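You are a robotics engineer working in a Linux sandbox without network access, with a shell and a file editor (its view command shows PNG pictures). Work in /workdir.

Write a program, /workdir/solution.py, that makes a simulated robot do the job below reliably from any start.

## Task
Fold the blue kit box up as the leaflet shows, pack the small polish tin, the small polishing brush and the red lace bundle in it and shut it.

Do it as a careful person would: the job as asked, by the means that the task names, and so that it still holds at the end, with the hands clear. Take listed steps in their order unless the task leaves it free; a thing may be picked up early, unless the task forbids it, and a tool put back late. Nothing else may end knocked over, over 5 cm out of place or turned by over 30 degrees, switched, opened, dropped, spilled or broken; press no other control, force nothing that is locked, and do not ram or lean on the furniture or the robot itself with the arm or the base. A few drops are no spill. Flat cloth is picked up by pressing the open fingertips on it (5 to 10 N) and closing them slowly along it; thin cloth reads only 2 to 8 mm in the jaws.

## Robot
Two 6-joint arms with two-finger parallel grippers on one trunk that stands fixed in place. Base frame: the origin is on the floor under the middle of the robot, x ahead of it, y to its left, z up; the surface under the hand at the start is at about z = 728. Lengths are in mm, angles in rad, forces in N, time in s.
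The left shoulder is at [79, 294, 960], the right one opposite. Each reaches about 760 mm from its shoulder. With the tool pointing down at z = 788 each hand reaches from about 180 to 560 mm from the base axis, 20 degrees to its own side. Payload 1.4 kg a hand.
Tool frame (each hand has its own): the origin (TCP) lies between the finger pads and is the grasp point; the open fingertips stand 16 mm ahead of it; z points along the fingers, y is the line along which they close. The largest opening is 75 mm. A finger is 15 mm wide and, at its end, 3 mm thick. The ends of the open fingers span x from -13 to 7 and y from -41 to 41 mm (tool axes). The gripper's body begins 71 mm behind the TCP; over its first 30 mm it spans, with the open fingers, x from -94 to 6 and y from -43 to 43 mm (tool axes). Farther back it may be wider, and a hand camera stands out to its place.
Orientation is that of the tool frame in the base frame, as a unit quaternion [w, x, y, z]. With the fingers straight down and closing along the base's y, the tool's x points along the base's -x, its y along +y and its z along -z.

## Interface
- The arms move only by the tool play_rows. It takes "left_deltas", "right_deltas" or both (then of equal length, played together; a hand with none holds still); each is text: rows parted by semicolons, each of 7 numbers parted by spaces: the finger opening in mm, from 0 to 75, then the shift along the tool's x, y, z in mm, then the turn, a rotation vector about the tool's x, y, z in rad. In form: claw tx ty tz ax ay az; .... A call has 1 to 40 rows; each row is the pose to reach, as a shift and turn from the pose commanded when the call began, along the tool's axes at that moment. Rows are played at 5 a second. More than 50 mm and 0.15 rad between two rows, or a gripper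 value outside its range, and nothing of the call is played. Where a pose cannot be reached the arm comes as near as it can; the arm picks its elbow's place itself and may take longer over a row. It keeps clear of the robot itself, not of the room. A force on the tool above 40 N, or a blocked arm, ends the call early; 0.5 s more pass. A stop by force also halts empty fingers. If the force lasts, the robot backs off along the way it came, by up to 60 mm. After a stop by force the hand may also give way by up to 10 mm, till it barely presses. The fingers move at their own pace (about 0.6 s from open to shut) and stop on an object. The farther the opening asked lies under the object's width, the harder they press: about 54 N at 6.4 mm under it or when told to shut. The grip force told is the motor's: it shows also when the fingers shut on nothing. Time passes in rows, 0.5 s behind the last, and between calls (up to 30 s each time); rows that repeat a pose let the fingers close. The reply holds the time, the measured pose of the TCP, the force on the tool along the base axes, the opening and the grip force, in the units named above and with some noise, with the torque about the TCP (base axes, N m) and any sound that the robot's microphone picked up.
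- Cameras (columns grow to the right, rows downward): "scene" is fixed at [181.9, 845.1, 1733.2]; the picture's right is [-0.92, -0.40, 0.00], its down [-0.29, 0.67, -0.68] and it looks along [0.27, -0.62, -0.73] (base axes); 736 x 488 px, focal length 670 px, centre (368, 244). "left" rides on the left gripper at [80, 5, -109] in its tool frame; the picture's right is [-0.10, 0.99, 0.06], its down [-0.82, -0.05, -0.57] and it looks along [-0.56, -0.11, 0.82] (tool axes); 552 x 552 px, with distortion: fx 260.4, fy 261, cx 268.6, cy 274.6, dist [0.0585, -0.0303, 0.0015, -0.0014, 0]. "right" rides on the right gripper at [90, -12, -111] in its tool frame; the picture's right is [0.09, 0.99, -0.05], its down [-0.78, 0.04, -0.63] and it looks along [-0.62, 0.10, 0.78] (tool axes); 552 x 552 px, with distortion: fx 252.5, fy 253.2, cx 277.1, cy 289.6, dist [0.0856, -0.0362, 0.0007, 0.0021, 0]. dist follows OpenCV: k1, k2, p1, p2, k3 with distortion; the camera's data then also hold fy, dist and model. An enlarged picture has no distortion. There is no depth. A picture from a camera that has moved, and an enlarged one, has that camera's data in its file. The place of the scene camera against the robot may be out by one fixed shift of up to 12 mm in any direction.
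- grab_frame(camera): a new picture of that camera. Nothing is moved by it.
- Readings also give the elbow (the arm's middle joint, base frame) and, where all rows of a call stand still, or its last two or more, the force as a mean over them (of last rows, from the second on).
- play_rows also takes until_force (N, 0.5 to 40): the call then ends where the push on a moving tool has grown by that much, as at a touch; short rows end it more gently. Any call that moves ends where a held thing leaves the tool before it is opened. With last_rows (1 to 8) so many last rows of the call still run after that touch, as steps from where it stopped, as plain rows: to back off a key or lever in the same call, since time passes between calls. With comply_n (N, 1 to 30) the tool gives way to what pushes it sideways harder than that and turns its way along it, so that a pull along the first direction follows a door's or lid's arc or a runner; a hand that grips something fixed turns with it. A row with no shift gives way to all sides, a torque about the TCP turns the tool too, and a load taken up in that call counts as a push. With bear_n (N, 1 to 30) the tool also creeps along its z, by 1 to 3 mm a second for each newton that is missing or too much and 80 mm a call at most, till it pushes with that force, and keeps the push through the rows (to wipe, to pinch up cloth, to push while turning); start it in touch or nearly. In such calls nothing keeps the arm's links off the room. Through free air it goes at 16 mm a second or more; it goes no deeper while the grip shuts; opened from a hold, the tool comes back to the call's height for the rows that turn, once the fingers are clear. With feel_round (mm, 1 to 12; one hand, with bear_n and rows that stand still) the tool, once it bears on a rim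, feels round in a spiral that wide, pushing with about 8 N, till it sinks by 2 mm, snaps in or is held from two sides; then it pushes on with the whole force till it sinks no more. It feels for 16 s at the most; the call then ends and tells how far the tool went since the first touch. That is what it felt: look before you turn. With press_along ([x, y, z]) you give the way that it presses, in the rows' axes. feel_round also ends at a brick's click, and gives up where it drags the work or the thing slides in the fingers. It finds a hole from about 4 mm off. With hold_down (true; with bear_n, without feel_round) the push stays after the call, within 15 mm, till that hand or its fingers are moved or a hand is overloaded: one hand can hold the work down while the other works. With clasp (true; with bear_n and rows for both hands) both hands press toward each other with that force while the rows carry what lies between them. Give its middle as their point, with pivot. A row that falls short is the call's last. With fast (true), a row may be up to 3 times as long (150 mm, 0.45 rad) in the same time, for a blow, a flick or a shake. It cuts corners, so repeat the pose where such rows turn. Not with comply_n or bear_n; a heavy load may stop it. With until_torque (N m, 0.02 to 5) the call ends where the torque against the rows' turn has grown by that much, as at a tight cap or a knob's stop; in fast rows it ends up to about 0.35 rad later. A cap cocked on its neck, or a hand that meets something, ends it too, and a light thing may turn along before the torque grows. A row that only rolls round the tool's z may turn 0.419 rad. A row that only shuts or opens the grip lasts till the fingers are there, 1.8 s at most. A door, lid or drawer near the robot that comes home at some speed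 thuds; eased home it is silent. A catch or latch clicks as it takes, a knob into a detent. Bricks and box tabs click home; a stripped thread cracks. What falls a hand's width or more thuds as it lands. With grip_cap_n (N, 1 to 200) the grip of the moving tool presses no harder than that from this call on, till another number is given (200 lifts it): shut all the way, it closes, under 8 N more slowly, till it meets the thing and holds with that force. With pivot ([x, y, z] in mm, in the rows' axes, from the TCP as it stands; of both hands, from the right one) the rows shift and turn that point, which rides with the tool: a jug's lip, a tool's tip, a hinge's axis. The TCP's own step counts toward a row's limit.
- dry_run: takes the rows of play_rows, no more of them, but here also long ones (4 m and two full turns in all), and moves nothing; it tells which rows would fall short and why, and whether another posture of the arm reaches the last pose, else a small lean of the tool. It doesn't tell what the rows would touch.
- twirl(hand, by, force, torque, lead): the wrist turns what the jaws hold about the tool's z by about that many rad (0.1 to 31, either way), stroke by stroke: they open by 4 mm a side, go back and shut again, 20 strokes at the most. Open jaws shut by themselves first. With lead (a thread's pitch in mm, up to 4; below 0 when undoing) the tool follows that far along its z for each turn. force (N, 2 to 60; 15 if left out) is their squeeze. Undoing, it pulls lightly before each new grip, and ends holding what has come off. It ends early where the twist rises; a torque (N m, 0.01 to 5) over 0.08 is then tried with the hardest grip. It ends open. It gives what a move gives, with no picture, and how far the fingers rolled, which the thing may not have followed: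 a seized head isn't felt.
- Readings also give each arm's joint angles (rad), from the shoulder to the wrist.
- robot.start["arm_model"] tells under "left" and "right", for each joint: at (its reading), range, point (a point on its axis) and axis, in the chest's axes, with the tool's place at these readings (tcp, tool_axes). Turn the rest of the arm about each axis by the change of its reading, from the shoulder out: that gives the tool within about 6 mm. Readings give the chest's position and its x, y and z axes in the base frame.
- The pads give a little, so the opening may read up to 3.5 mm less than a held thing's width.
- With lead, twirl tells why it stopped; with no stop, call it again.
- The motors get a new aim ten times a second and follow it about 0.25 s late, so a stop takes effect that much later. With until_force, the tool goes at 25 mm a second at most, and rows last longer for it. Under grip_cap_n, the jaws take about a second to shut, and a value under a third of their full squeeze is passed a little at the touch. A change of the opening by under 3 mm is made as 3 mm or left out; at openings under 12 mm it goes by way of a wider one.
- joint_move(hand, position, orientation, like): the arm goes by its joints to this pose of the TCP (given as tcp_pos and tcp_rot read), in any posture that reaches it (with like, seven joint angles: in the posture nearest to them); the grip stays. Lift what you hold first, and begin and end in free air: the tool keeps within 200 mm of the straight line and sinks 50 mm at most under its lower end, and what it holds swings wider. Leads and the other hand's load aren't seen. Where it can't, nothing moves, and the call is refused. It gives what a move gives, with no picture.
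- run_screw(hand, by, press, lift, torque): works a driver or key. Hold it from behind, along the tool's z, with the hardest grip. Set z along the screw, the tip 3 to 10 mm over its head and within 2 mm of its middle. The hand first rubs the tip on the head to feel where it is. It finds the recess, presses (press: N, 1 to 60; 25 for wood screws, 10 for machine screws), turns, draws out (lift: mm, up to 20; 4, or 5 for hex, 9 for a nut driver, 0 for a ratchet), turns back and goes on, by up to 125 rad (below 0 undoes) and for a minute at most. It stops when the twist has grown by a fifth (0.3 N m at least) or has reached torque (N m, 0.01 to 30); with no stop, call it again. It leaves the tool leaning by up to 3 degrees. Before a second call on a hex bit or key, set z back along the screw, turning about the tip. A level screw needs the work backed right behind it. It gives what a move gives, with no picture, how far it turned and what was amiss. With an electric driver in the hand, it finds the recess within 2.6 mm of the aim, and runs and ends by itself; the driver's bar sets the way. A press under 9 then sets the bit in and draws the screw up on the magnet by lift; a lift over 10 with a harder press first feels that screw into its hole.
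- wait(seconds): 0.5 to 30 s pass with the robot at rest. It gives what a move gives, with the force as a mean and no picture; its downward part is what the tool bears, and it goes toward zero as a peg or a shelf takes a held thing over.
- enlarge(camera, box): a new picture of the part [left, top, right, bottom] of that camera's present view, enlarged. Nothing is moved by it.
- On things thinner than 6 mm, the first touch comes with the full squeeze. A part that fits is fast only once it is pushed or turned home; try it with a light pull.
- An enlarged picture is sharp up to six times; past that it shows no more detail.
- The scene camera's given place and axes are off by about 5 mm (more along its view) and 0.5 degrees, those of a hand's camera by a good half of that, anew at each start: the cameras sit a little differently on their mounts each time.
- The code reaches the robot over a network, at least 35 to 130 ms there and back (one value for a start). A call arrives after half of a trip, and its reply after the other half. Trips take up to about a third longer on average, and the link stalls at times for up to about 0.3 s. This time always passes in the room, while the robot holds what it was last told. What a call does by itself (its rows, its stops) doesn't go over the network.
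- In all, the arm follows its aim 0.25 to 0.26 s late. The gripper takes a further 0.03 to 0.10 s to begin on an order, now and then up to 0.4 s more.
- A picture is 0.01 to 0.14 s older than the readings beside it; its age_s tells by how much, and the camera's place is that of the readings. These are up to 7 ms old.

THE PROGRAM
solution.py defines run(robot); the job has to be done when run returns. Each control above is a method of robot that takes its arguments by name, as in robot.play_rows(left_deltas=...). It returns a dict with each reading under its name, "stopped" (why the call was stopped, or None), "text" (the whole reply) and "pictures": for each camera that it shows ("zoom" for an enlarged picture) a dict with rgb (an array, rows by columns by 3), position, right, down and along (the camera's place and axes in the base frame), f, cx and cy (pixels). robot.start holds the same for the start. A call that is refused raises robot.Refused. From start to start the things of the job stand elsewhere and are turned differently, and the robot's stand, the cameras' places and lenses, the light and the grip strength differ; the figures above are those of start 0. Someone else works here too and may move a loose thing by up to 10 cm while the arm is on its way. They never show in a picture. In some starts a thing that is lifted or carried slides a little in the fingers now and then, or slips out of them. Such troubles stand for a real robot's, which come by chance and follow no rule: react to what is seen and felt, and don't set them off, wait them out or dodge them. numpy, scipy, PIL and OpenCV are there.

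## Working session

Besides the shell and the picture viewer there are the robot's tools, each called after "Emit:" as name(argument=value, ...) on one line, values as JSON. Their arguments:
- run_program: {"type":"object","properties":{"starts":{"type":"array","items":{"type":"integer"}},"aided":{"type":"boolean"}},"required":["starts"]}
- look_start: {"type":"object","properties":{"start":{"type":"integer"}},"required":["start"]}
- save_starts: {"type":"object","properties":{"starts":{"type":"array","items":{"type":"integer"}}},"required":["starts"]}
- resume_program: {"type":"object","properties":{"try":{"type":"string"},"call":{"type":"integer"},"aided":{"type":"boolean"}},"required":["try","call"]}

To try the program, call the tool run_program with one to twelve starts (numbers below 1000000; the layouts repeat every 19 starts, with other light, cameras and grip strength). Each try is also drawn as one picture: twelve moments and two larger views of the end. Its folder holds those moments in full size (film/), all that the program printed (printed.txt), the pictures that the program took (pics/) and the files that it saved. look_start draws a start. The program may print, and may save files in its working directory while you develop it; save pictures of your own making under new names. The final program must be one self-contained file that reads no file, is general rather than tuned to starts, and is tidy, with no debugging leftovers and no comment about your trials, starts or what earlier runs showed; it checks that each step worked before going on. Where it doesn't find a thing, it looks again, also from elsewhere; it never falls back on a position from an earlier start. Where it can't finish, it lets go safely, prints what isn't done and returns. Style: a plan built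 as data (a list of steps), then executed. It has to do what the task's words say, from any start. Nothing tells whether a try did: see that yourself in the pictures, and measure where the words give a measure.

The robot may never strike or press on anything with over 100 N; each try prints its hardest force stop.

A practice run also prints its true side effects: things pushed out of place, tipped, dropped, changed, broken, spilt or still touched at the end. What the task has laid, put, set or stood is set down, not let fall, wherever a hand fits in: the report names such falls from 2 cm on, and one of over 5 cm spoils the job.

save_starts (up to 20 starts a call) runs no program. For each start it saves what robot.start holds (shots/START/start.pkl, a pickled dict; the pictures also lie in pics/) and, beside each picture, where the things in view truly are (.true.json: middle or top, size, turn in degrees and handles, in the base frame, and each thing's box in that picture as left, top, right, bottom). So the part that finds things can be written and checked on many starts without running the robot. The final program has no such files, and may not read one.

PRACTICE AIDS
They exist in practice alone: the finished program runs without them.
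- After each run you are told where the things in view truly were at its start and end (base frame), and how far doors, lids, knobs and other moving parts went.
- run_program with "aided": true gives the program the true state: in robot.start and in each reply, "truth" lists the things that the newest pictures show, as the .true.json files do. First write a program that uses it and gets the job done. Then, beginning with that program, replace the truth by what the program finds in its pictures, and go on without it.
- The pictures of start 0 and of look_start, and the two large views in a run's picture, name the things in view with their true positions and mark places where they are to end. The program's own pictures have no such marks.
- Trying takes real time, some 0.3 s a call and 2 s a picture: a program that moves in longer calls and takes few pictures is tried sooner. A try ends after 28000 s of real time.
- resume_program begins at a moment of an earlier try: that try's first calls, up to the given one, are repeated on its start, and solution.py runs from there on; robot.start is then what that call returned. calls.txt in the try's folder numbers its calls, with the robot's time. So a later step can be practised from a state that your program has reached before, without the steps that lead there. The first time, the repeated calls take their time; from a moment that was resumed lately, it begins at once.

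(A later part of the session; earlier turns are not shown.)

```bash
cd /workdir; cat src/c_view.py src/d_things.py
```

```text
# ---------------------------------------------------------------- pictures

def sample(image, pixels):
    """The image at these pixel positions, 0 outside it."""
    if not pixels.size:
        return np.zeros(pixels.shape[:-1])
    grid = pixels.astype(np.float32).reshape(-1, pixels.shape[-2], 2)
    return cv2.remap(image, grid, None, cv2.INTER_LINEAR).reshape(pixels.shape[:-1] + image.shape[2:])


def blur(image, sigma):
    return cv2.GaussianBlur(image.astype(np.float32), (0, 0), sigma)


def fill(image, points, value=1):
    cv2.fillConvexPoly(image, cv2.convexHull(np.rint(np.clip(points, -4000, 4000) * 8).astype(np.int32)), value, shift=3)


class Grid:
    """A square raster over the table; columns run along the base's x, rows along its y."""

    def __init__(self, middle, reach, cell):
        self.cell, self.corner = cell, np.asarray(middle[:2], float) - reach
        steps = [np.arange(0, 2 * r, cell) for r in np.broadcast_to(reach, 2)]
        self.xy = np.stack(np.meshgrid(*steps), -1) + self.corner
        self.shape = self.xy.shape[:2]

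    def at(self, z):
        return np.dstack([self.xy, np.full(self.shape, z)])

    def cells(self, points):
        return (points[..., :2] - self.corner) / self.cell

    def paint(self, solids):
        image = np.zeros(self.shape, np.float32)
        for solid in solids:
            fill(image, self.cells(solid))
        return image


class View:
    """A hand camera's picture, with the arm's readings at that moment."""

    def __init__(self, picture, arm, other):
        self.arm, self.joints, self.sense = arm, arm.joints, arm.sense
        tip, axes = arm.forward(arm.joints)
        self.eye = (picture['position'] - tip) @ axes
        self.lens = axes.T @ np.array([picture[k] for k in ('right', 'down', 'along')]).T
        self.focal, self.centre = vec(picture['f'], picture.get('fy', picture['f'])), vec(picture['cx'], picture['cy']) - .5
        self.distortion = picture.get('dist', np.zeros(5))
        self.wobble = np.zeros(6)           # this picture's own error of pose
        self.rgb = blur(picture['rgb'], .7)
        self.free = self.unhidden(other)
        red, blue = self.rgb[..., 0], self.rgb[..., 2]
        tint = np.log((blue + 4) / (red + 4))
        seen = tint[self.free > 0]
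        card = np.clip(np.median(seen[seen > np.percentile(seen, 99) - .3]), .5, 1.1)
        wood = np.median(np.r_[seen[seen < card - .9], card - 1.2])
        self.tint = ((tint - wood) / (card - wood)).astype(np.float32)      # 0 on wood, 1 on card
        self.blueness = (blue - np.exp(wood) * red).astype(np.float32)

    def unhidden(self, other):
        """1 where the picture shows neither this hand nor the other arm."""
        free, half = np.ones(self.rgb.shape[:2], np.float32), self.arm.gap / 2
        finger = [(5, -1, 1), (5, 4, 1), (-6, -1, 1), (-6, 4, 1), (9, -2, -30), (8, 14, -40), (6, -4, -80), (6, 26, -80),
                  (-60, -2, -68), (-60, 24, -68)]
        parts = [[(x, s * (half + y), z) for x, y, z in finger] for s in (1, -1)]
        parts += [[(x, y, z) for x in (8, -94) for y in (-62, 0, 62) for z in (-76, -150)]]
        for part in parts:
            fill(free, self.pixels((part - self.eye) @ self.lens), 0)
        eye, axes = self.camera()
        for *middle, radius in other.balls(Goal(*other.pose(), other.gap)):
            local = (middle - eye) @ axes
            if local[2] > radius:
                ring = np.array([rot(local, a) @ unit(np.cross(local, X)) for a in range(0, 360, 30)])
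                fill(free, self.pixels(local + (radius + 6) * ring), 0)
        return cv2.erode(free, np.ones((9, 9)), borderValue=0)

    def camera(self):
        tip, axes = self.arm.pose(self.joints, self.sense)
        error = self.arm.error[LENS]
        return (tip + axes @ (self.eye + error[:3]) + self.wobble[:3],
                exp(self.wobble[3:]) @ axes @ exp(error[3:]) @ self.lens)

    def pixels(self, local):
        k1, k2, p1, p2, k3 = self.distortion
        x, y = np.moveaxis(local[..., :2] / np.maximum(local[..., 2:], 1), -1, 0)
        r = np.minimum(x * x + y * y, 2.6)
        gain, near = 1 + k1 * r + k2 * r ** 2 + k3 * r ** 3, r < 2.6
        return self.centre + self.focal * np.stack([x * gain + near * (2 * p1 * x * y + p2 * (r + 2 * x * x)),
                                                    y * gain + near * (2 * p2 * x * y + p1 * (r + 2 * y * y))], -1)

    def project(self, points):
        eye, axes = self.camera()
        return self.pixels((points - eye) @ axes)

    def shadow(self, points, z):
        """Where the lines of sight through the points meet the level z."""
        eye = self.camera()[0]
        return eye + (points - eye) * (eye[2] - z) / np.maximum(eye[2] - points[..., 2:], 20)

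    def find_edges(self, pixels, out, reach):
        """How far along its way out the blue ends near each pixel, and whether it does."""
        steps = np.arange(-reach - 2.5, reach + 2.6, .5)
        lines = pixels[:, None] + out[:, None] * steps[:, None]
        blue, tint, free = (sample(image, lines) for image in (self.blueness, self.tint, self.free))
        drop = (blue[:, 2:-6] - blue[:, 6:-2]) / (np.abs(blue[:, :-8]) + 8)
        real = (tint[:, :-8] > .65) & (tint[:, :-8] - tint[:, 7:-1] > .22) & (tint[:, 7:-1] < .68) & (free[:, 8:] > .5)
        merit = (drop * real * (1 - .5 * (steps[4:-4] / reach) ** 2))[:, 1:-1]
        row, best = np.arange(len(pixels)), merit.argmax(1) + 1
        before, peak, after = (drop[row, best + k] for k in (-1, 0, 1))
        nudge = np.clip((before - after) / (2 * (before - 2 * peak + after) - 1e-6), -1, 1)
        return steps[4:-4][best] + .5 * nudge, merit[row, best - 1] > .15


# ------------------------------------------------------------ finding the box

WOBBLE = vec(.4, .4, .4, .002, .002, .002)


def match_silhouette(box, views, reach, turns):
    """The box, shifted and turned so that it covers most blue and least else in the views."""
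    grid = Grid(box.origin, reach + 290, 5)
    stencil, best = Grid(box.origin, 290, 5), (-np.inf, box)
    maps = [sample(np.interp(v.tint, (.2, .45, .65, .85), (-1, -.2, -.2, 1)).astype(np.float32) * v.free,
                   v.project(grid.at(box.origin[2]))) for v in views]
    for turn in turns:
        turned = Box(box.origin, wrap(box.yaw + turn), box.angles)
        solids = turned.solids()
        cuts = np.cumsum([len(solid) for solid in solids])[:-1]
        score = sum(cv2.matchTemplate(
            image, stencil.paint(np.split(v.shadow(np.concatenate(solids), box.origin[2]), cuts)), cv2.TM_CCORR)
            for v, image in zip(views, maps))
        _, top, _, cell = cv2.minMaxLoc(score)
        if top > best[0]:
            turned.origin[:2] += vec(*cell) * grid.cell - reach
            best = top, turned
    return best[1], best[0] * grid.cell ** 2


def support(box, views, names=PANELS, reach=2):
    """How many edge points of these panels the views should show, and how many they do."""
    due = met = 0
    for view in views:
        points, out, _ = box.edges(view, names)
        due, met = due + len(points), met + view.find_edges(view.project(points), out, reach)[1].sum()
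    return due, met


def scan_crease(box, views, crease, angles):
    """Sets the crease to the angle that the views bear out best."""
    names, expected, merits = [n for n in PANELS if crease in lineage(n)], box.angles[crease], {}
    for box.angles[crease] in angles:
        due, met = support(box, views, names, 2.5)
        merits[box.angles[crease]] = met - .4 * due - .03 * abs(box.angles[crease] - expected)
    box.angles[crease] = max(merits, key=merits.get)


class Fit:
    """Least squares over the box, each view's wobble and, if asked for, the errors of both arms."""

    def __init__(self, box, views, spread, doubts=None):
        self.box, self.views = box, views
        self.arms = list(doubts or ())
        blocks = [np.diag(np.r_[spread] ** 2.0), *(doubts or {}).values()]
        blocks += [np.diag((WOBBLE if doubts else 2 * WOBBLE) ** 2)] * len(views)
        ends = np.cumsum([len(block) for block in blocks])
        self.parts = {key: slice(a, b) for key, a, b in zip([box, *self.arms, *views], [0, *ends], ends)}
        self.prior = self.weight = block_diag(*map(np.linalg.inv, blocks))
        self.change = np.zeros(ends[-1])

    def slopes(self, view, points, out, owners):
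        """How far each point moves along its way in the picture, for each unknown."""
        pixels = view.project(points + np.r_[np.zeros((1, 3)), .01 * np.eye(3)][:, None])
        pull = 100 * ((pixels[1:] - pixels[0]) * out).sum(-1).T
        slopes, frames = np.zeros((len(points), len(self.change))), self.box.frames()
        slopes[:, :3], slopes[:, 3] = pull, np.radians(np.cross(points - self.box.origin, pull)[:, 2])
        for k, crease in enumerate(CREASES):
            (turn, shift), panel = frames[crease], PANELS[crease]
            moved = np.isin(owners, [n for n in PANELS if crease in lineage(n)])
            slopes[:, 4 + k] = moved * np.radians(np.cross(points - turn @ panel.point - shift, pull) @ turn @ panel.axis)
        slopes[:, self.parts[view]] = -np.c_[pull, np.cross(points - view.camera()[0], pull)]
        if self.arms:
            slopes[:, self.parts[view.arm]] = slopes[:, self.parts[view]] @ view.arm.sensitivity(view.joints, view.sense, view.camera()[0])
        return slopes

    def solve(self, slopes, misses, scale):
        """One robust step that moves the points by their misses."""
        slopes, misses, step = np.concatenate(slopes), np.concatenate(misses), np.zeros(len(self.change))
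        for width in (3 * scale, 1.5 * scale, scale, scale):
            weighted = slopes.T * (.1 / width ** 2 / (1 + ((misses - slopes @ step) / width) ** 2) ** 2)
            self.weight = self.prior + weighted @ slopes
            step = np.linalg.solve(self.weight, weighted @ misses - self.prior @ self.change)
        self.apply(step)

    def apply(self, step):
        self.change = self.change + step
        self.box.origin, self.box.yaw = self.box.origin + step[:3], self.box.yaw + step[3]
        for crease, more in zip(CREASES, step[4:]):
            self.box.angles[crease] += more
        for arm in self.arms:
            arm.error = arm.error + step[self.parts[arm]]
        for view in self.views:
            view.wobble = view.wobble + step[self.parts[view]]

    def undo(self):
        self.apply(-self.change)

    def doubt(self, arm):
        return np.linalg.inv(self.weight)[self.parts[arm], self.parts[arm]]

    def touch(self, arm, height):
        """Takes in that the fingertips now stand this high over the table."""
        tip, slope = arm.pose()[0], np.zeros(len(self.change))
        slope[2] = -1
        slope[self.parts[arm]][:LENS.start] = arm.sensitivity(arm.joints, arm.sense, tip)[2, :LENS.start]
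        self.weight = self.weight + np.outer(slope, slope) / .3 ** 2
        self.apply(np.linalg.solve(self.weight, slope) * (self.box.origin[2] + height - tip[2]) / .3 ** 2)

    def pull_to(self, sightings):
        """Roughly brings the box to where each view by itself shows it."""
        aims = {view: view.project(np.concatenate(seen.solids())) for view, seen in sightings.items()}
        for _ in range(4):
            slopes, misses = [], []
            for view, aim in aims.items():
                keep = sample(view.free, aim) > .5
                points = np.concatenate(self.box.solids())[keep]
                for way in np.eye(2):
                    slopes.append(self.slopes(view, points, way, np.array(['floor'] * len(points))))
                    misses.append((aim[keep] - view.project(points)) @ way)
            self.solve(slopes, misses, max(8, np.abs(np.concatenate(misses)).mean()))

    def follow_edges(self, reaches):
        for reach in reaches:
            slopes, misses = [], []
            for view in self.views:
                points, out, owners = self.box.edges(view)
                miss, met = view.find_edges(view.project(points), out, reach)
                slopes.append(self.slopes(view, points[met], out[met], owners[met]))
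                misses.append(miss[met])
            self.solve(slopes, misses, max(reach / 4, .7))


def fit_blank(guess, views, doubts, z_spread):
    """Fits the flat blank, which lies near the guess, together with the errors of the arms."""
    sightings = {view: match_silhouette(guess, [view], 60, range(-12, 13, 3)) for view in views}
    sightings = {view: box for view, (box, area) in sightings.items() if area > 9000}
    fit = Fit(guess, list(sightings), [300, 300, z_spread, 60] + [.01] * len(CREASES), doubts)
    if sightings:
        fit.pull_to(sightings)
        fit.follow_edges((16, 12, 8, 5, 3, 3))
    return fit


def find_blank(views, doubts, z):
    """The fit of the flat blank, wherever and whichever way round it lies."""
    first = match_silhouette(Box((420, 0, z), 0), views, 320, range(0, 360, 6))[0]
    second = match_silhouette(first.with_middle(first.middle, first.yaw + 180), views, 60, range(-12, 13, 6))[0]
    merits = []
    for guess in first, second:
        fit = fit_blank(guess, views, doubts, 8)
        merits.append(support(guess, views)[1])
        fit.undo()
    if max(merits) < 200:
        raise Failed('the flat box is not seen')
    return fit_blank((first, second)[np.argmax(merits)], views, doubts, 8)


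def refit_box(box, views, expected):
    box = Box(box.origin, box.yaw, {**box.angles, **expected})
    Fit(box, views, [4, 4, .3, 2] + [10 if crease in expected else 3 for crease in CREASES]).follow_edges((10, 7, 5, 3, 3))
    return box


# ------------------------------------------------- finding the things to pack

def ring(size, off, count):
    """Points round an upright capsule of this length and width, by so much outside its outline."""
    radius, half = size[1] / 2, (size[0] - size[1]) / 2
    along = np.arange(count // 2) / (count // 2) * (np.pi * radius + 2 * half)
    angle = np.minimum(along / radius, np.pi)
    x = half - np.maximum(along - np.pi * radius, 0) + (radius + off) * np.sin(angle)
    return np.r_[(side := np.c_[x, -(radius + off) * np.cos(angle)]), -side]


def weakest(values, share):
    """The mean of the smallest values along the first axis."""
    return np.sort(values, axis=0)[:int(share * len(values))].mean(0)


def tin_likeness(probe, size):
    """A disc full of lettering, with a pale ring and a dark rim, on plain ground."""
    busy = weakest(probe('busy', np.r_[ring(size, -5, 12), ring(size, -17, 6)]), .5)
    rim, pale = (probe('light', ring(size, off, 16)) for off in (-.5, -4.3))
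    return (4 * (busy - weakest(probe('busy', ring(size, 19, 16)), .85)) + weakest(pale - rim, .8) / 2
            + np.minimum(weakest(probe('light', ring(size, 13, 16)) - rim, .6), .15))


def brush_likeness(probe, size):
    """Plain, yellowish wood that is lighter than its bristles and the shade round it."""
    inner, outer = ring(size, -5, 20), ring(size, 2, 20)
    shade = np.minimum(probe('light', outer), probe('low', ring(size, -2, 20)))
    yellower = np.minimum(probe('yellow', inner) - probe('yellow', ring(size, 5, 20)), .25)
    return (weakest(np.minimum(probe('light', inner) - shade, .4) + yellower, .7)
            - 3 * probe('busy', ring(size, -13, 10)).mean(0) - probe('yellow', inner).std(0))


def laces_likeness(probe, size):
    """Two red ends with a white band between them."""
    ends = probe('red', [(x, y) for x in (-27, -20, 20, 27) for y in (-8, 8)] + [(-35, 0), (35, 0)])
    band = probe('red', [(x, y) for x in (-8, 8) for y in (-8, 8)])
    return weakest(ends, .7) - np.maximum(probe('red', ring(size, 6, 16)).mean(0), band.mean(0) + .2)


@dataclass(frozen=True)
class Thing:
    name: str
    size: tuple
    likeness: callable
    least: float            # the likeness under which it counts as not seen
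    column: float           # where along the box it is packed


TIN = Thing('polish tin', (51, 51, 19), tin_likeness, .12, 0)
BRUSH = Thing('polishing brush', (86, 30, 22), brush_likeness, .08, 55)
LACES = Thing('lace bundle', (80, 27, 18), laces_likeness, .3, 55)
THINGS = LACES, BRUSH, TIN


def likeness_maps(thing, views, grid, z, headings):
    """How much each cell looks like the thing at each heading, over the views that see it from above."""
    margin = int(60 / grid.cell) + 1
    rows, columns = grid.shape
    reach = (vec(columns, rows) / 2 + margin) * grid.cell
    wide = Grid(grid.corner - margin * grid.cell + reach, reach, grid.cell)
    total, weights = np.zeros((len(headings), rows, columns)), np.full(grid.shape, .1)
    for view in views:
        points, eye = wide.at(z + thing.size[2] - 3), view.camera()[0]
        pixels = view.project(points)
        seen = cv2.distanceTransform(np.uint8(sample(view.free, pixels) > .5), cv2.DIST_L2, 3) * grid.cell
        steep = (eye[2] - z) / np.linalg.norm(eye - grid.at(z), axis=-1)
        weight = (seen[margin:-margin, margin:-margin] > thing.size[0] / 2) * np.clip(steep - .55, 0, 1) ** 2 * 5
        if not weight.any():
            continue
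        red, green, blue = np.moveaxis(np.log(blur(sample(view.rgb, pixels), 1.3 / grid.cell) + 6), -1, 0)
        maps = {'light': green, 'yellow': (red + green) / 2 - blue, 'red': red - green,
                'low': np.log(sample(view.rgb, view.project(wide.at(z + 4)))[..., 1] + 6),
                'busy': blur(np.minimum(np.hypot(*np.gradient(green)) / grid.cell, .06), 3 / grid.cell)}
        for k, heading in enumerate(headings):
            def probe(kind, spots):
                spots = np.asarray(spots) @ rot(Z, heading)[:2, :2].T / grid.cell + margin + vec(columns - 1, rows - 1) / 2
                return np.array([cv2.getRectSubPix(maps[kind], (columns, rows), tuple(spot)) for spot in spots])
            total[k] += weight * thing.likeness(probe, thing.size)
        weights += weight
    return total / weights


@dataclass
class Place:
    """The middle of a thing's underside, and the heading of its long side."""
    at: np.ndarray
    heading: float

    def outline(self, thing, margin=0):
        return ring(thing.size, margin, 20) @ rot(Z, self.heading)[:2, :2].T + self.at[:2]


def find_thing(thing, views, grid, z, allowed=True):
    """Where on the grid the views show the thing, or None."""
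    headings = np.arange(0, 180, 180 if thing is TIN else 10)
    for _ in range(2):
        maps = likeness_maps(thing, views, grid, z, headings) * allowed
        k, *cell = np.unravel_index(maps.argmax(), maps.shape)
        place = Place(vec(*grid.xy[tuple(cell)], z), headings[k])
        grid, headings, allowed = Grid(place.at, 6, 1), place.heading + np.arange(-8, 9, 2), True
    return place if maps.max() > thing.least else None


def find_things(things, views, box):
    """The places of those of the things that the views show beside the box."""
    grid, z = Grid((490, 20), vec(310, 570), 3), box.origin[2]
    taken, places = box.solids(), {}
    for thing in things:
        place = find_thing(thing, views, grid, z, distance_to(grid.paint(taken), grid) > 10)
        if place:
            places[thing] = place
            taken.append(place.outline(thing))
    return places


def distance_to(mask, grid):
    """How far each cell lies outside the mask; below 0 inside it."""
    return grid.cell * sum(sign * np.minimum(cv2.distanceTransform(np.uint8(part), cv2.DIST_L2, 5), 200)
                           for sign, part in ((1, mask == 0), (-1, mask != 0)))


class TableMap:
    """How far each spot lies inside the table's edge, from what has to stay put, and from what may be tall."""
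    grid = Grid((540, 0), vec(370, 620), 2.5)

    def __init__(self, views, box, places):
        grid = self.grid
        points, weights, lines, woods = grid.at(box.origin[2] + 4), [], [], []
        for view in views:
            pixels, eye = view.project(points), view.camera()[0]
            seen = cv2.erode(sample(view.free, pixels), np.ones((9, 9))) > .99
            weights.append(seen * np.clip((eye[2] - points[..., 2]) / np.linalg.norm(eye - points, axis=-1) - .4, 0, .25))
            light = np.log(blur(sample(view.rgb, pixels)[..., 0], .6) + 8)
            line = np.maximum(cv2.morphologyEx(light, cv2.MORPH_BLACKHAT, np.ones((7, 7))), 1.3 * np.hypot(*np.gradient(light)))
            lines.append(np.minimum(cv2.dilate(line, np.ones((3, 3))), .4))
            woods.append(sample(view.tint, pixels) < .2)
        line, wood = ((np.array(weights) * values).sum(0) / (sum(weights) + .01) for values in (lines, woods))
        loose = self.away_from(box.solids() + [place.outline(thing, 10) for thing, place in places.items()]) < 12
        _, marks, sizes, _ = cv2.connectedComponentsWithStats(np.uint8((line > .13) & ~loose))
        lengths = sizes[:, 2:4].max(1) * grid.cell
        outlined = (marks > 0) & (lengths > 32)[marks]
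        outlined |= grid.paint([grid.xy[marks == k] for k in np.flatnonzero((lengths > 32) & (lengths < 230))]) > 0
        bare = cv2.morphologyEx(np.uint8((wood > .6) & ~outlined | loose), cv2.MORPH_OPEN, np.ones((5, 5)))
        regions = cv2.connectedComponents(bare, connectivity=4)[1]
        bare = regions == regions[tuple(np.rint(grid.cells(box.middle)[::-1]).astype(int))]
        self.inland = -distance_to(grid.paint([grid.xy[bare & (wood > .6)]]), grid)
        self.room = distance_to((self.inland > 15) & ~bare, grid)
        self.headroom = distance_to(cv2.morphologyEx(np.uint8((wood < .6) & ~loose), cv2.MORPH_OPEN, np.ones((11, 11))), grid)

    def away_from(self, outlines):
        return distance_to(self.grid.paint(outlines), self.grid)

    def short(self, distances, points, least):
        """By how much the worst point of each set falls short of the least distance."""
        cells = np.clip(np.rint(self.grid.cells(points)).astype(int), 0, np.subtract(self.grid.shape[::-1], 1))
        return np.maximum(least - distances[cells[..., 1], cells[..., 0]], 0).max(-1)
```

```bash
cd /workdir; cat src/e_job.py src/f_carry.py src/g_prepare.py
```

```text
# ------------------------------------------------------- the hands at the box
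#
# Poses are told in the box frame as for the right hand; for the left hand they are mirrored.

UPRIGHT = vec([0, -1, 0], [-1, 0, 0], [0, 0, -1])


def aim(lean=0, toward=0, spin=0):
    """Tool axes: the wrist leans toward one heading, and the jaws close along another."""
    return rot(Z, toward) @ rot(Y, lean) @ rot(Z, spin - toward) @ UPRIGHT


def pose(point, axes, gap=0, force=(0, 0, 0), at=(0, 0, 0)):
    """The goal that brings a spot of the hand (from between its fingertips, in tool axes) to the point."""
    return Goal(point - axes @ at, axes, gap, vec(*force))


def placed(frame, hand, goal):
    """The goal in the base frame."""
    mirror = frame.axes * (-SIDE[hand], 1, 1)
    return Goal(frame.origin + mirror @ goal.tip, mirror @ goal.axes * (1, -SIDE[hand], 1), goal.gap, mirror @ goal.force)


def both(value):
    return dict.fromkeys(HANDS, value)


LOOKOUT = pose((135, -15, 115), aim(0, 0, 10))


class Job:
    """The robot and what it knows about the table."""

    def __init__(self, robot):
        self.rig = Rig(robot)
        self.arms = self.rig.arms
        self.doubts = {arm: np.diag(ERROR_SPREAD ** 2) for arm in self.arms.values()}
        self.box = self.table = self.turning_point = None
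        self.places, self.stations = {}, {}

    def move(self, paths, **pace):
        self.rig.move({hand: [placed(self.box, hand, goal) for goal in path] for hand, path in paths.items()}, **pace)

    def travel(self, goals, level=90, hold=2):
        self.rig.travel({hand: placed(self.box, hand, goal) for hand, goal in goals.items()},
                        self.box.origin[2] + level, hold)

    def local(self, hand, vector):
        return vector @ self.box.axes * (-SIDE[hand], 1, 1)

    def where(self, hand, at=(0, 0, 0)):
        """Where a spot of the hand has got to."""
        tip, axes = self.arms[hand].pose()
        return self.local(hand, tip + axes * (1, -SIDE[hand], 1) @ at - self.box.origin)

    def hold_down(self, hand, force):
        """Sets the hand down on the card under it and presses."""
        goal = self.arms[hand].goal
        goal = goal.shifted(Z * (self.box.origin[2] + CARD - goal.tip[2]))
        self.rig.move({hand: [goal, replace(goal, force=-force * Z)]}, step=6)

    def ease_off(self, hand):
        goal = self.arms[hand].goal
        self.rig.move({hand: [goal.shifted(), goal.shifted(15 * Z)]}, step=6)

    def snap(self, hands=HANDS):
        """Pictures from hands that have come to rest in free air."""
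        views = []
        for hand in hands:
            self.arms[hand].learn_friction()
            picture = self.rig.robot.grab_frame(camera=hand)['pictures'][hand]
            views.append(View(picture, self.arms[hand], self.arms[OTHER[hand]]))
        return views

    def look_from(self, poses, frame, level=90):
        views = []
        for goal in poses:
            self.rig.travel({hand: arm.eased(placed(frame, hand, goal)) for hand, arm in self.arms.items()},
                            frame.origin[2] + level, hold=4)
            views += self.snap()
        return views

    def look(self, expected={}):
        """Measures the box anew; the creases that were worked on are sought over their whole range."""
        views = self.look_from([LOOKOUT], self.box)
        self.box = refit_box(self.box, views, expected)
        return views


class Push:
    """Moves a hand against a resistance, adding the force that its lag asks for."""

    def __init__(self, job, hand, gain=.6):
        self.job, self.hand, self.gain, self.extra = job, hand, gain, np.zeros(3)

    def to(self, goal, low, high, axes=np.eye(3), hold=1):
        """The force is kept between low and high along the axes."""
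        force = np.clip(goal.force @ axes + self.extra, low, high)
        self.go(replace(goal, force=axes @ force), hold)
        self.extra = force + (self.gain * self.job.local(self.hand, self.job.arms[self.hand].lacking()) - goal.force) @ axes

    def go(self, goal, hold):
        self.job.move({self.hand: [goal]}, step=6, hold=hold)


class BracedPush(Push):
    """A push that the other hand takes up; the goals move along with that hand."""

    def __init__(self, job, hand):
        super().__init__(job, hand, .5)
        self.brace = job.arms[OTHER[hand]]
        self.start = self.brace.pose()

    def go(self, goal, hold):
        goal, (tip, axes) = placed(self.job.box, self.hand, goal), self.brace.pose()
        turn = exp(Z * log(axes @ self.start[1].T))
        goal.tip[:2] = (tip + turn @ (goal.tip - self.start[0]))[:2]
        self.job.rig.move({self.hand: [goal], self.brace.name: [replace(self.brace.goal, force=vec(*-goal.force[:2], -8))]},
                          step=6, hold=2)


class Hinge:
    """A crease as the hands meet it."""

    def __init__(self, point, axis, flat):
        self.point, self.axis, self.flat = vec(*point), axis, flat

    def axes(self, angle):
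        """Outward along the panel, the way that it folds, and along the crease."""
        out = rot(self.axis, angle) @ self.flat
        return np.c_[out, np.cross(self.axis, out), self.axis]

    def at(self, angle, out, ahead=0, along=0):
        return self.point + self.axes(angle) @ (out, ahead, along)

    def swing(self, goal, angle):
        turn = rot(self.axis, angle)
        return Goal(self.point + turn @ (goal.tip - self.point), turn @ goal.axes, goal.gap, turn @ goal.force)


SIDE_HINGE = Hinge((96.5, 0, 1.5), -Y, X)
FRONT_HINGE = Hinge((0, -66.5, 1.5), -X, -Y)
BACK_HINGE = Hinge((0, 66.5, 1.5), X, Y)
WING_HINGE = Hinge((92.3, 180, 1.5), -Y, X)
FINGER_BACK = (0, 1.5, 0)


# ---------------------------------------------------------- carrying things

TABLE_FRAME = Box((0, 0, 730), -90)
ASIDE = pose((330, 300, 200), aim())
GRIP_HEIGHT = 5.0


@dataclass
class Grip:
    """A way to hold a thing: the hand, its heading against the thing's, and its lean along and across the thing."""
    hand: str
    turn: float
    pitch: float
    roll: float

    def goal(self, place, gap=0, height=0):
        axes = rot(Z, place.heading + self.turn) @ rot(X, self.roll) @ rot(Y, self.pitch) @ DOWN
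        return Goal(place.at + (GRIP_HEIGHT + 5 + .15 * abs(self.roll) + height) * Z + 5 * axes[:, 2], axes, gap)


def choose_grip(job, thing, targets, hands=HANDS):
    """The easiest grip that takes the thing from where it lies to one of the targets: its cost, it and that target."""
    place, options = job.places[thing], []
    leans = sorted(product((0, 10, -10, 20, -20, 30, -30), (0, 10, -10, 20, -20)), key=lambda lean: abs(lean[0]) + 3 * abs(lean[1]))
    for hand, turn in product(hands, range(0, 360, 30 if thing is TIN else 180)):
        arm = job.arms[hand]
        for pitch, roll in leans:
            grip = Grip(hand, turn, pitch, roll)
            goal = grip.goal(place, 75)
            cost = 20 * arm.strain(goal) + abs(pitch) + 3 * abs(roll) + 3 * abs(arm.solve(goal)[5])
            cost += .1 * abs(place.at[1] - arm.foot[1])
            if not options or cost < min(option[0] for option in options):
                for rank, target in enumerate(targets(hand)):
                    options.append((cost + 20 * arm.strain(replace(grip, roll=0).goal(target, 60)) + .1 * rank, grip, target))
    return min(options, key=lambda option: option[0])


def look_closely(job, thing, grip):
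    """Brings the hand over the thing and finds it anew, until it lies where it was last seen."""
    arm, z = job.arms[grip.hand], job.box.origin[2]
    for _ in range(4):
        last = job.places[thing]
        above = grip.goal(last, 75, 65)
        job.rig.travel({grip.hand: arm.eased(above), OTHER[grip.hand]: placed(TABLE_FRAME, OTHER[grip.hand], ASIDE)}, z + 100, hold=4)
        views, grid = job.snap([grip.hand]), Grid(last.at, 120, 3)
        others = [place.outline(other) for other, place in job.places.items() if other is not thing]
        place = find_thing(thing, views, grid, z, distance_to(grid.paint(others), grid) > 5)
        if not place:
            raise Failed(f'the {thing.name} is no longer where it was seen')
        if thing is TIN:
            place.heading = last.heading
        place.heading = last.heading + wrap(2 * (place.heading - last.heading)) / 2
        job.places[thing] = place
        if np.linalg.norm(place.at - last.at) < 25 and abs(place.heading - last.heading) < 12:
            return True
        return False


def move_thing(job, thing, targets, height, spare):
    """Carries the thing at a height to the easiest of the targets, sets it down and opens the jaws by the spare."""
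    for _ in range(4):
        _, grip, target = choose_grip(job, thing, targets)
        if look_closely(job, thing, grip):
            break
    hand, place, width = grip.hand, job.places[thing], thing.size[1]
    arm, wide, tight = job.arms[hand], min(width + 28, 75), width - 12
    job.rig.move({hand: [arm.eased(grip.goal(place, wide, 30)), grip.goal(place, wide)]}, step=10, hold=2)
    job.rig.move({hand: [grip.goal(place, tight)]}, hold=4)
    if abs(arm.gap - width) > 7:
        raise Failed(f'the {thing.name} is not between the fingers')
    level = replace(grip, roll=0)
    job.rig.travel({hand: level.goal(target, tight, 12)}, grip.goal(place, 0, height).tip[2])
    job.rig.move({hand: [level.goal(target, tight)]}, step=5, hold=2)
    if abs(arm.gap - width) > 7:
        raise Failed(f'the {thing.name} slipped out')
    job.rig.move({hand: [level.goal(target, width + spare)]}, hold=3)
    job.rig.move({hand: [arm.eased(level.goal(target, width + spare, 60))]}, step=12)
    job.places[thing] = target


def pack(job, thing):
    def berths(hand):
        columns = [-SIDE[hand] * thing.column, SIDE[hand] * thing.column]
        spots = [job.box.origin + job.box.axes @ (column, 4, CARD) for column in columns]
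        spot = next(spot for spot in spots if all(
            np.linalg.norm(place.at - spot) > 30 for other, place in job.places.items() if other is not thing))
        turns = (0, 30, -30, 60, -60, 90, -90, 120, -120, 150, -150, 180) if thing is TIN else (0, 180)
        return [Place(spot, job.box.yaw + 90 + turn) for turn in turns]

    move_thing(job, thing, berths, 60, 9)
    job.look()


# ------------------------------------------------------------ getting ready

SURVEY = [pose((130, 380, 190), aim(0, 0, -20)), ASIDE, pose((400, 420, 225), aim(0, 0, 90)),
          pose((400, 550, 230), aim(15, -90, 90)), pose((180, 550, 220), aim(15, -90, 90)), pose((180, 440, 200), aim(0, 0, 90))]
GAUGING = [pose((130, 0, 120), aim(0, 0, 20)), pose((130, -40, 60), aim(10, 0, 90)), pose((100, 0, 80), aim(45, 20, 20)),
           pose((130, 150, 70), aim(45, -30, 40)), pose((110, 40, 100), aim(35, -50, 40)), pose((110, 30, 50), aim(20, -40, -10))]


def around(half):
    """Points all along a symmetric outline."""
    corners = np.array(symmetric(half), float)
    return np.concatenate([np.linspace(a, b, 1 + int(np.linalg.norm(b - a) / 20), endpoint=False)
                           for a, b in zip(corners, np.roll(corners, -1, 0))])


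BLANK_ZONE = around([(92, -163), (141, -110), (141, 100), (129, 214), (77, 271)])
FINGER_ZONE = around([(92, -163), (165, -115), (165, 115), (129, 214), (77, 271)])
HAND_ZONE = around([(100, -170), (190, -125), (222, -15), (222, 95), (195, 235), (100, 275)])


def survey(job):
    views = job.look_from(SURVEY, TABLE_FRAME)
    fit = find_blank(views, job.doubts, TABLE_FRAME.origin[2])
    job.box, job.doubts = fit.box, {arm: fit.doubt(arm) for arm in job.doubts}
    job.places = find_things(THINGS, views, job.box)
    job.table = TableMap(views, job.box, job.places)
    choose_stations(job)
    choose_turning_point(job)


def choose_stations(job):
    """Where the box is to stand for the sides, for the front wall and for the lid."""
    def overhang(origins, *half):
        return table.short(table.inland, origins[:, None] + TABLE_FRAME.spread(symmetric([*half])), 0)

    table, z = job.table, job.box.origin[2]
    origins = Grid((400, 10), vec(70, 70), 4).xy.reshape(-1, 2)
    cost = (np.linalg.norm(origins - (402, 10), axis=1) + 4 * overhang(origins, (40, -105)) + 10 * overhang(origins, (165, -15))
            + 20 * table.short(table.room, origins[:, None] + TABLE_FRAME.spread(FINGER_ZONE), 10))
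    x, y = origins[cost.argmin()]
    nearer = np.array([(ahead, y) for ahead in np.arange(396, max(x, 400), 2)])
    lid = nearer[np.argmin(nearer[:, 0] + 10 * overhang(nearer, (95, -72))), 0]
    job.stations = {name: Box((ahead, y, z), -90) for name, ahead in (('sides', x), ('front', max(x, 402)), ('lid', lid))}


def way_through(start, turning_point, end):
    """Poses of the blank as it slides to the turning point, turns there and slides on."""
    turn, via = wrap(end.yaw - start.yaw), vec(*turning_point, start.origin[2])
    return ([start.with_middle(middle, start.yaw) for middle in np.linspace(start.middle, via, 4)]
            + [start.with_middle(via, start.yaw + part) for part in np.linspace(0, turn, 2 + int(abs(turn) / 10))]
            + [start.with_middle(middle, end.yaw) for middle in np.linspace(via, end.middle, 4)])


def choose_turning_point(job):
    def cost(point):
        swept = np.concatenate([box.spread(BLANK_ZONE) for box in way_through(start, point, end)[1:]])
        return (30 * table.short(table.room, swept, 15) + 10 * table.short(table.inland, point[None], 90)
                + 5 * max(np.linalg.norm(point - (420, 0)) - 130, 0) + table.short(things, swept, 10)
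                + np.hypot(np.linalg.norm(point - start.middle[:2]), np.linalg.norm(point - end.middle[:2])))

    table, start, end = job.table, job.box, job.stations['sides']
    things = table.away_from([place.outline(thing) for thing, place in job.places.items()])
    job.turning_point = min(Grid((start.middle + end.middle) / 2, 120, 12).xy.reshape(-1, 2), key=cost)


def parking_places(job, thing, needed):
    """For each hand, the best free places near the thing."""
    table, place = job.table, job.places[thing]
    others = table.away_from([spot.outline(other) for other, spot in job.places.items() if other is not thing])
    spots, found = Grid((440, 0), vec(190, 560), 8).xy.reshape(-1, 2), {hand: [] for hand in HANDS}
    for heading in place.heading + np.arange(0, 180, 30):
        outlines = spots[:, None] + Place(np.zeros(3), heading).outline(thing)
        cost = (np.linalg.norm(spots - place.at[:2], axis=1) + .2 * abs(wrap(2 * (heading - place.heading)))
                + 30 * table.short(needed, outlines, 12) + 30 * table.short(table.inland, outlines, 30)
                + 30 * table.short(np.minimum(table.room, others), outlines, 22) + 5 * table.short(table.headroom, outlines, 60))
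        for hand, arm in job.arms.items():
            total = cost + 10 * np.maximum(np.abs(np.linalg.norm(spots - arm.foot[:2], axis=1) - 370) - 130, 0)
            found[hand].append((total.min(), spots[total.argmin()], heading))
    return {hand: [Place(vec(*spot, place.at[2]), heading + turn) for cost, spot, heading in sorted(options, key=lambda o: o[0])
                   for turn in (0, 180) if cost < min(o[0] for o in options) + 120] for hand, options in found.items()}


def make_room(job, thing):
    """Sets the thing aside if it lies where the blank or the hands will pass."""
    way = way_through(job.box, job.turning_point, job.stations['sides'])
    needed = job.table.away_from([box.spread(BLANK_ZONE) for box in way] + [box.spread(HAND_ZONE) for box in job.stations.values()])
    if job.table.short(needed, job.places[thing].outline(thing), 3):
        move_thing(job, thing, parking_places(job, thing, needed).get, 32, 16)


def slide(job, stops):
    """Both hands press on the blank and slide it through the stops."""
    def pressing(hand, box, height=CARD):
        tip = box.middle + rot(Z, wrap(box.yaw - halfway)) @ (0, 88 * SIDE[hand], height)
        return job.arms[hand].eased(replace(placed(TABLE_FRAME, hand, pose(tip, aim(18, 0, 60))), tip=tip))

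    boxes = [job.box] + stops
    halfway = job.box.yaw + wrap(stops[-1].yaw - job.box.yaw) / 2
    job.rig.travel({hand: pressing(hand, job.box, 15) for hand in HANDS}, job.box.origin[2] + 70)
    paths = {}
    for hand in HANDS:
        goals = [pressing(hand, box, 1) for box in boxes]
        paths[hand] = [goals[0], replace(goals[0], force=-5 * Z)]
        for last, goal in zip(goals, goals[1:]):
            force = 2 * limit(goal.tip - last.tip, 1) - 5 * Z
            paths[hand] += [replace(last.towards(goal, .3), force=force), replace(goal, force=force)]
    job.rig.move(paths, step=10, hold=3)
    job.rig.move({hand: [replace(path[-1], force=-3 * Z), path[-1].shifted(), path[-1].shifted(20 * Z)] for hand, path in paths.items()})


def find_blank_again(job):
    ahead = np.clip(job.box.middle[0] - 40, 330, 420)
    views = job.look_from([pose((140, ahead, 170), aim(0, 0, 15))], TABLE_FRAME)
    job.box = refit_box(match_silhouette(job.box, views, 150, range(-45, 46, 3))[0], views, {})


def bring_blank(job):
    """Slides and turns the blank to its station, 60 degrees at a time."""
    station = job.stations['sides']
    for _ in range(7):
        find_blank_again(job)
        if job.box.is_near(station, 7, 2.5):
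            return
        stops = [station]
        if not job.box.is_near(station, 30, 10):
            way = way_through(job.box, job.turning_point, station)
            stops = [box for last, box in zip(way, way[1:]) if abs(wrap(box.yaw - job.box.yaw)) < 62 and not box.is_near(last, 2, 1)]
        slide(job, stops)
        job.box = stops[-1]
    raise Failed('the flat box does not follow the hands')


def gauge(job):
    """Learns from pictures of the blank, and by touching it, where the fingertips truly are."""
    fit = fit_blank(job.box, job.look_from(GAUGING, job.box, 50), job.doubts, 3)
    job.travel(both(pose((120, 0, 15), aim())), 50)
    job.move(both([pose((120, 0, 0), aim()), pose((120, 0, 0), aim(), 0, -3 * Z)]), step=5, hold=3)
    for arm in job.arms.values():
        fit.touch(arm, CARD - .3)
    job.doubts = {arm: fit.doubt(arm) for arm in job.doubts}
    job.move(both([pose((120, 0, CARD), aim()), pose((120, 0, 25), aim())]))
```

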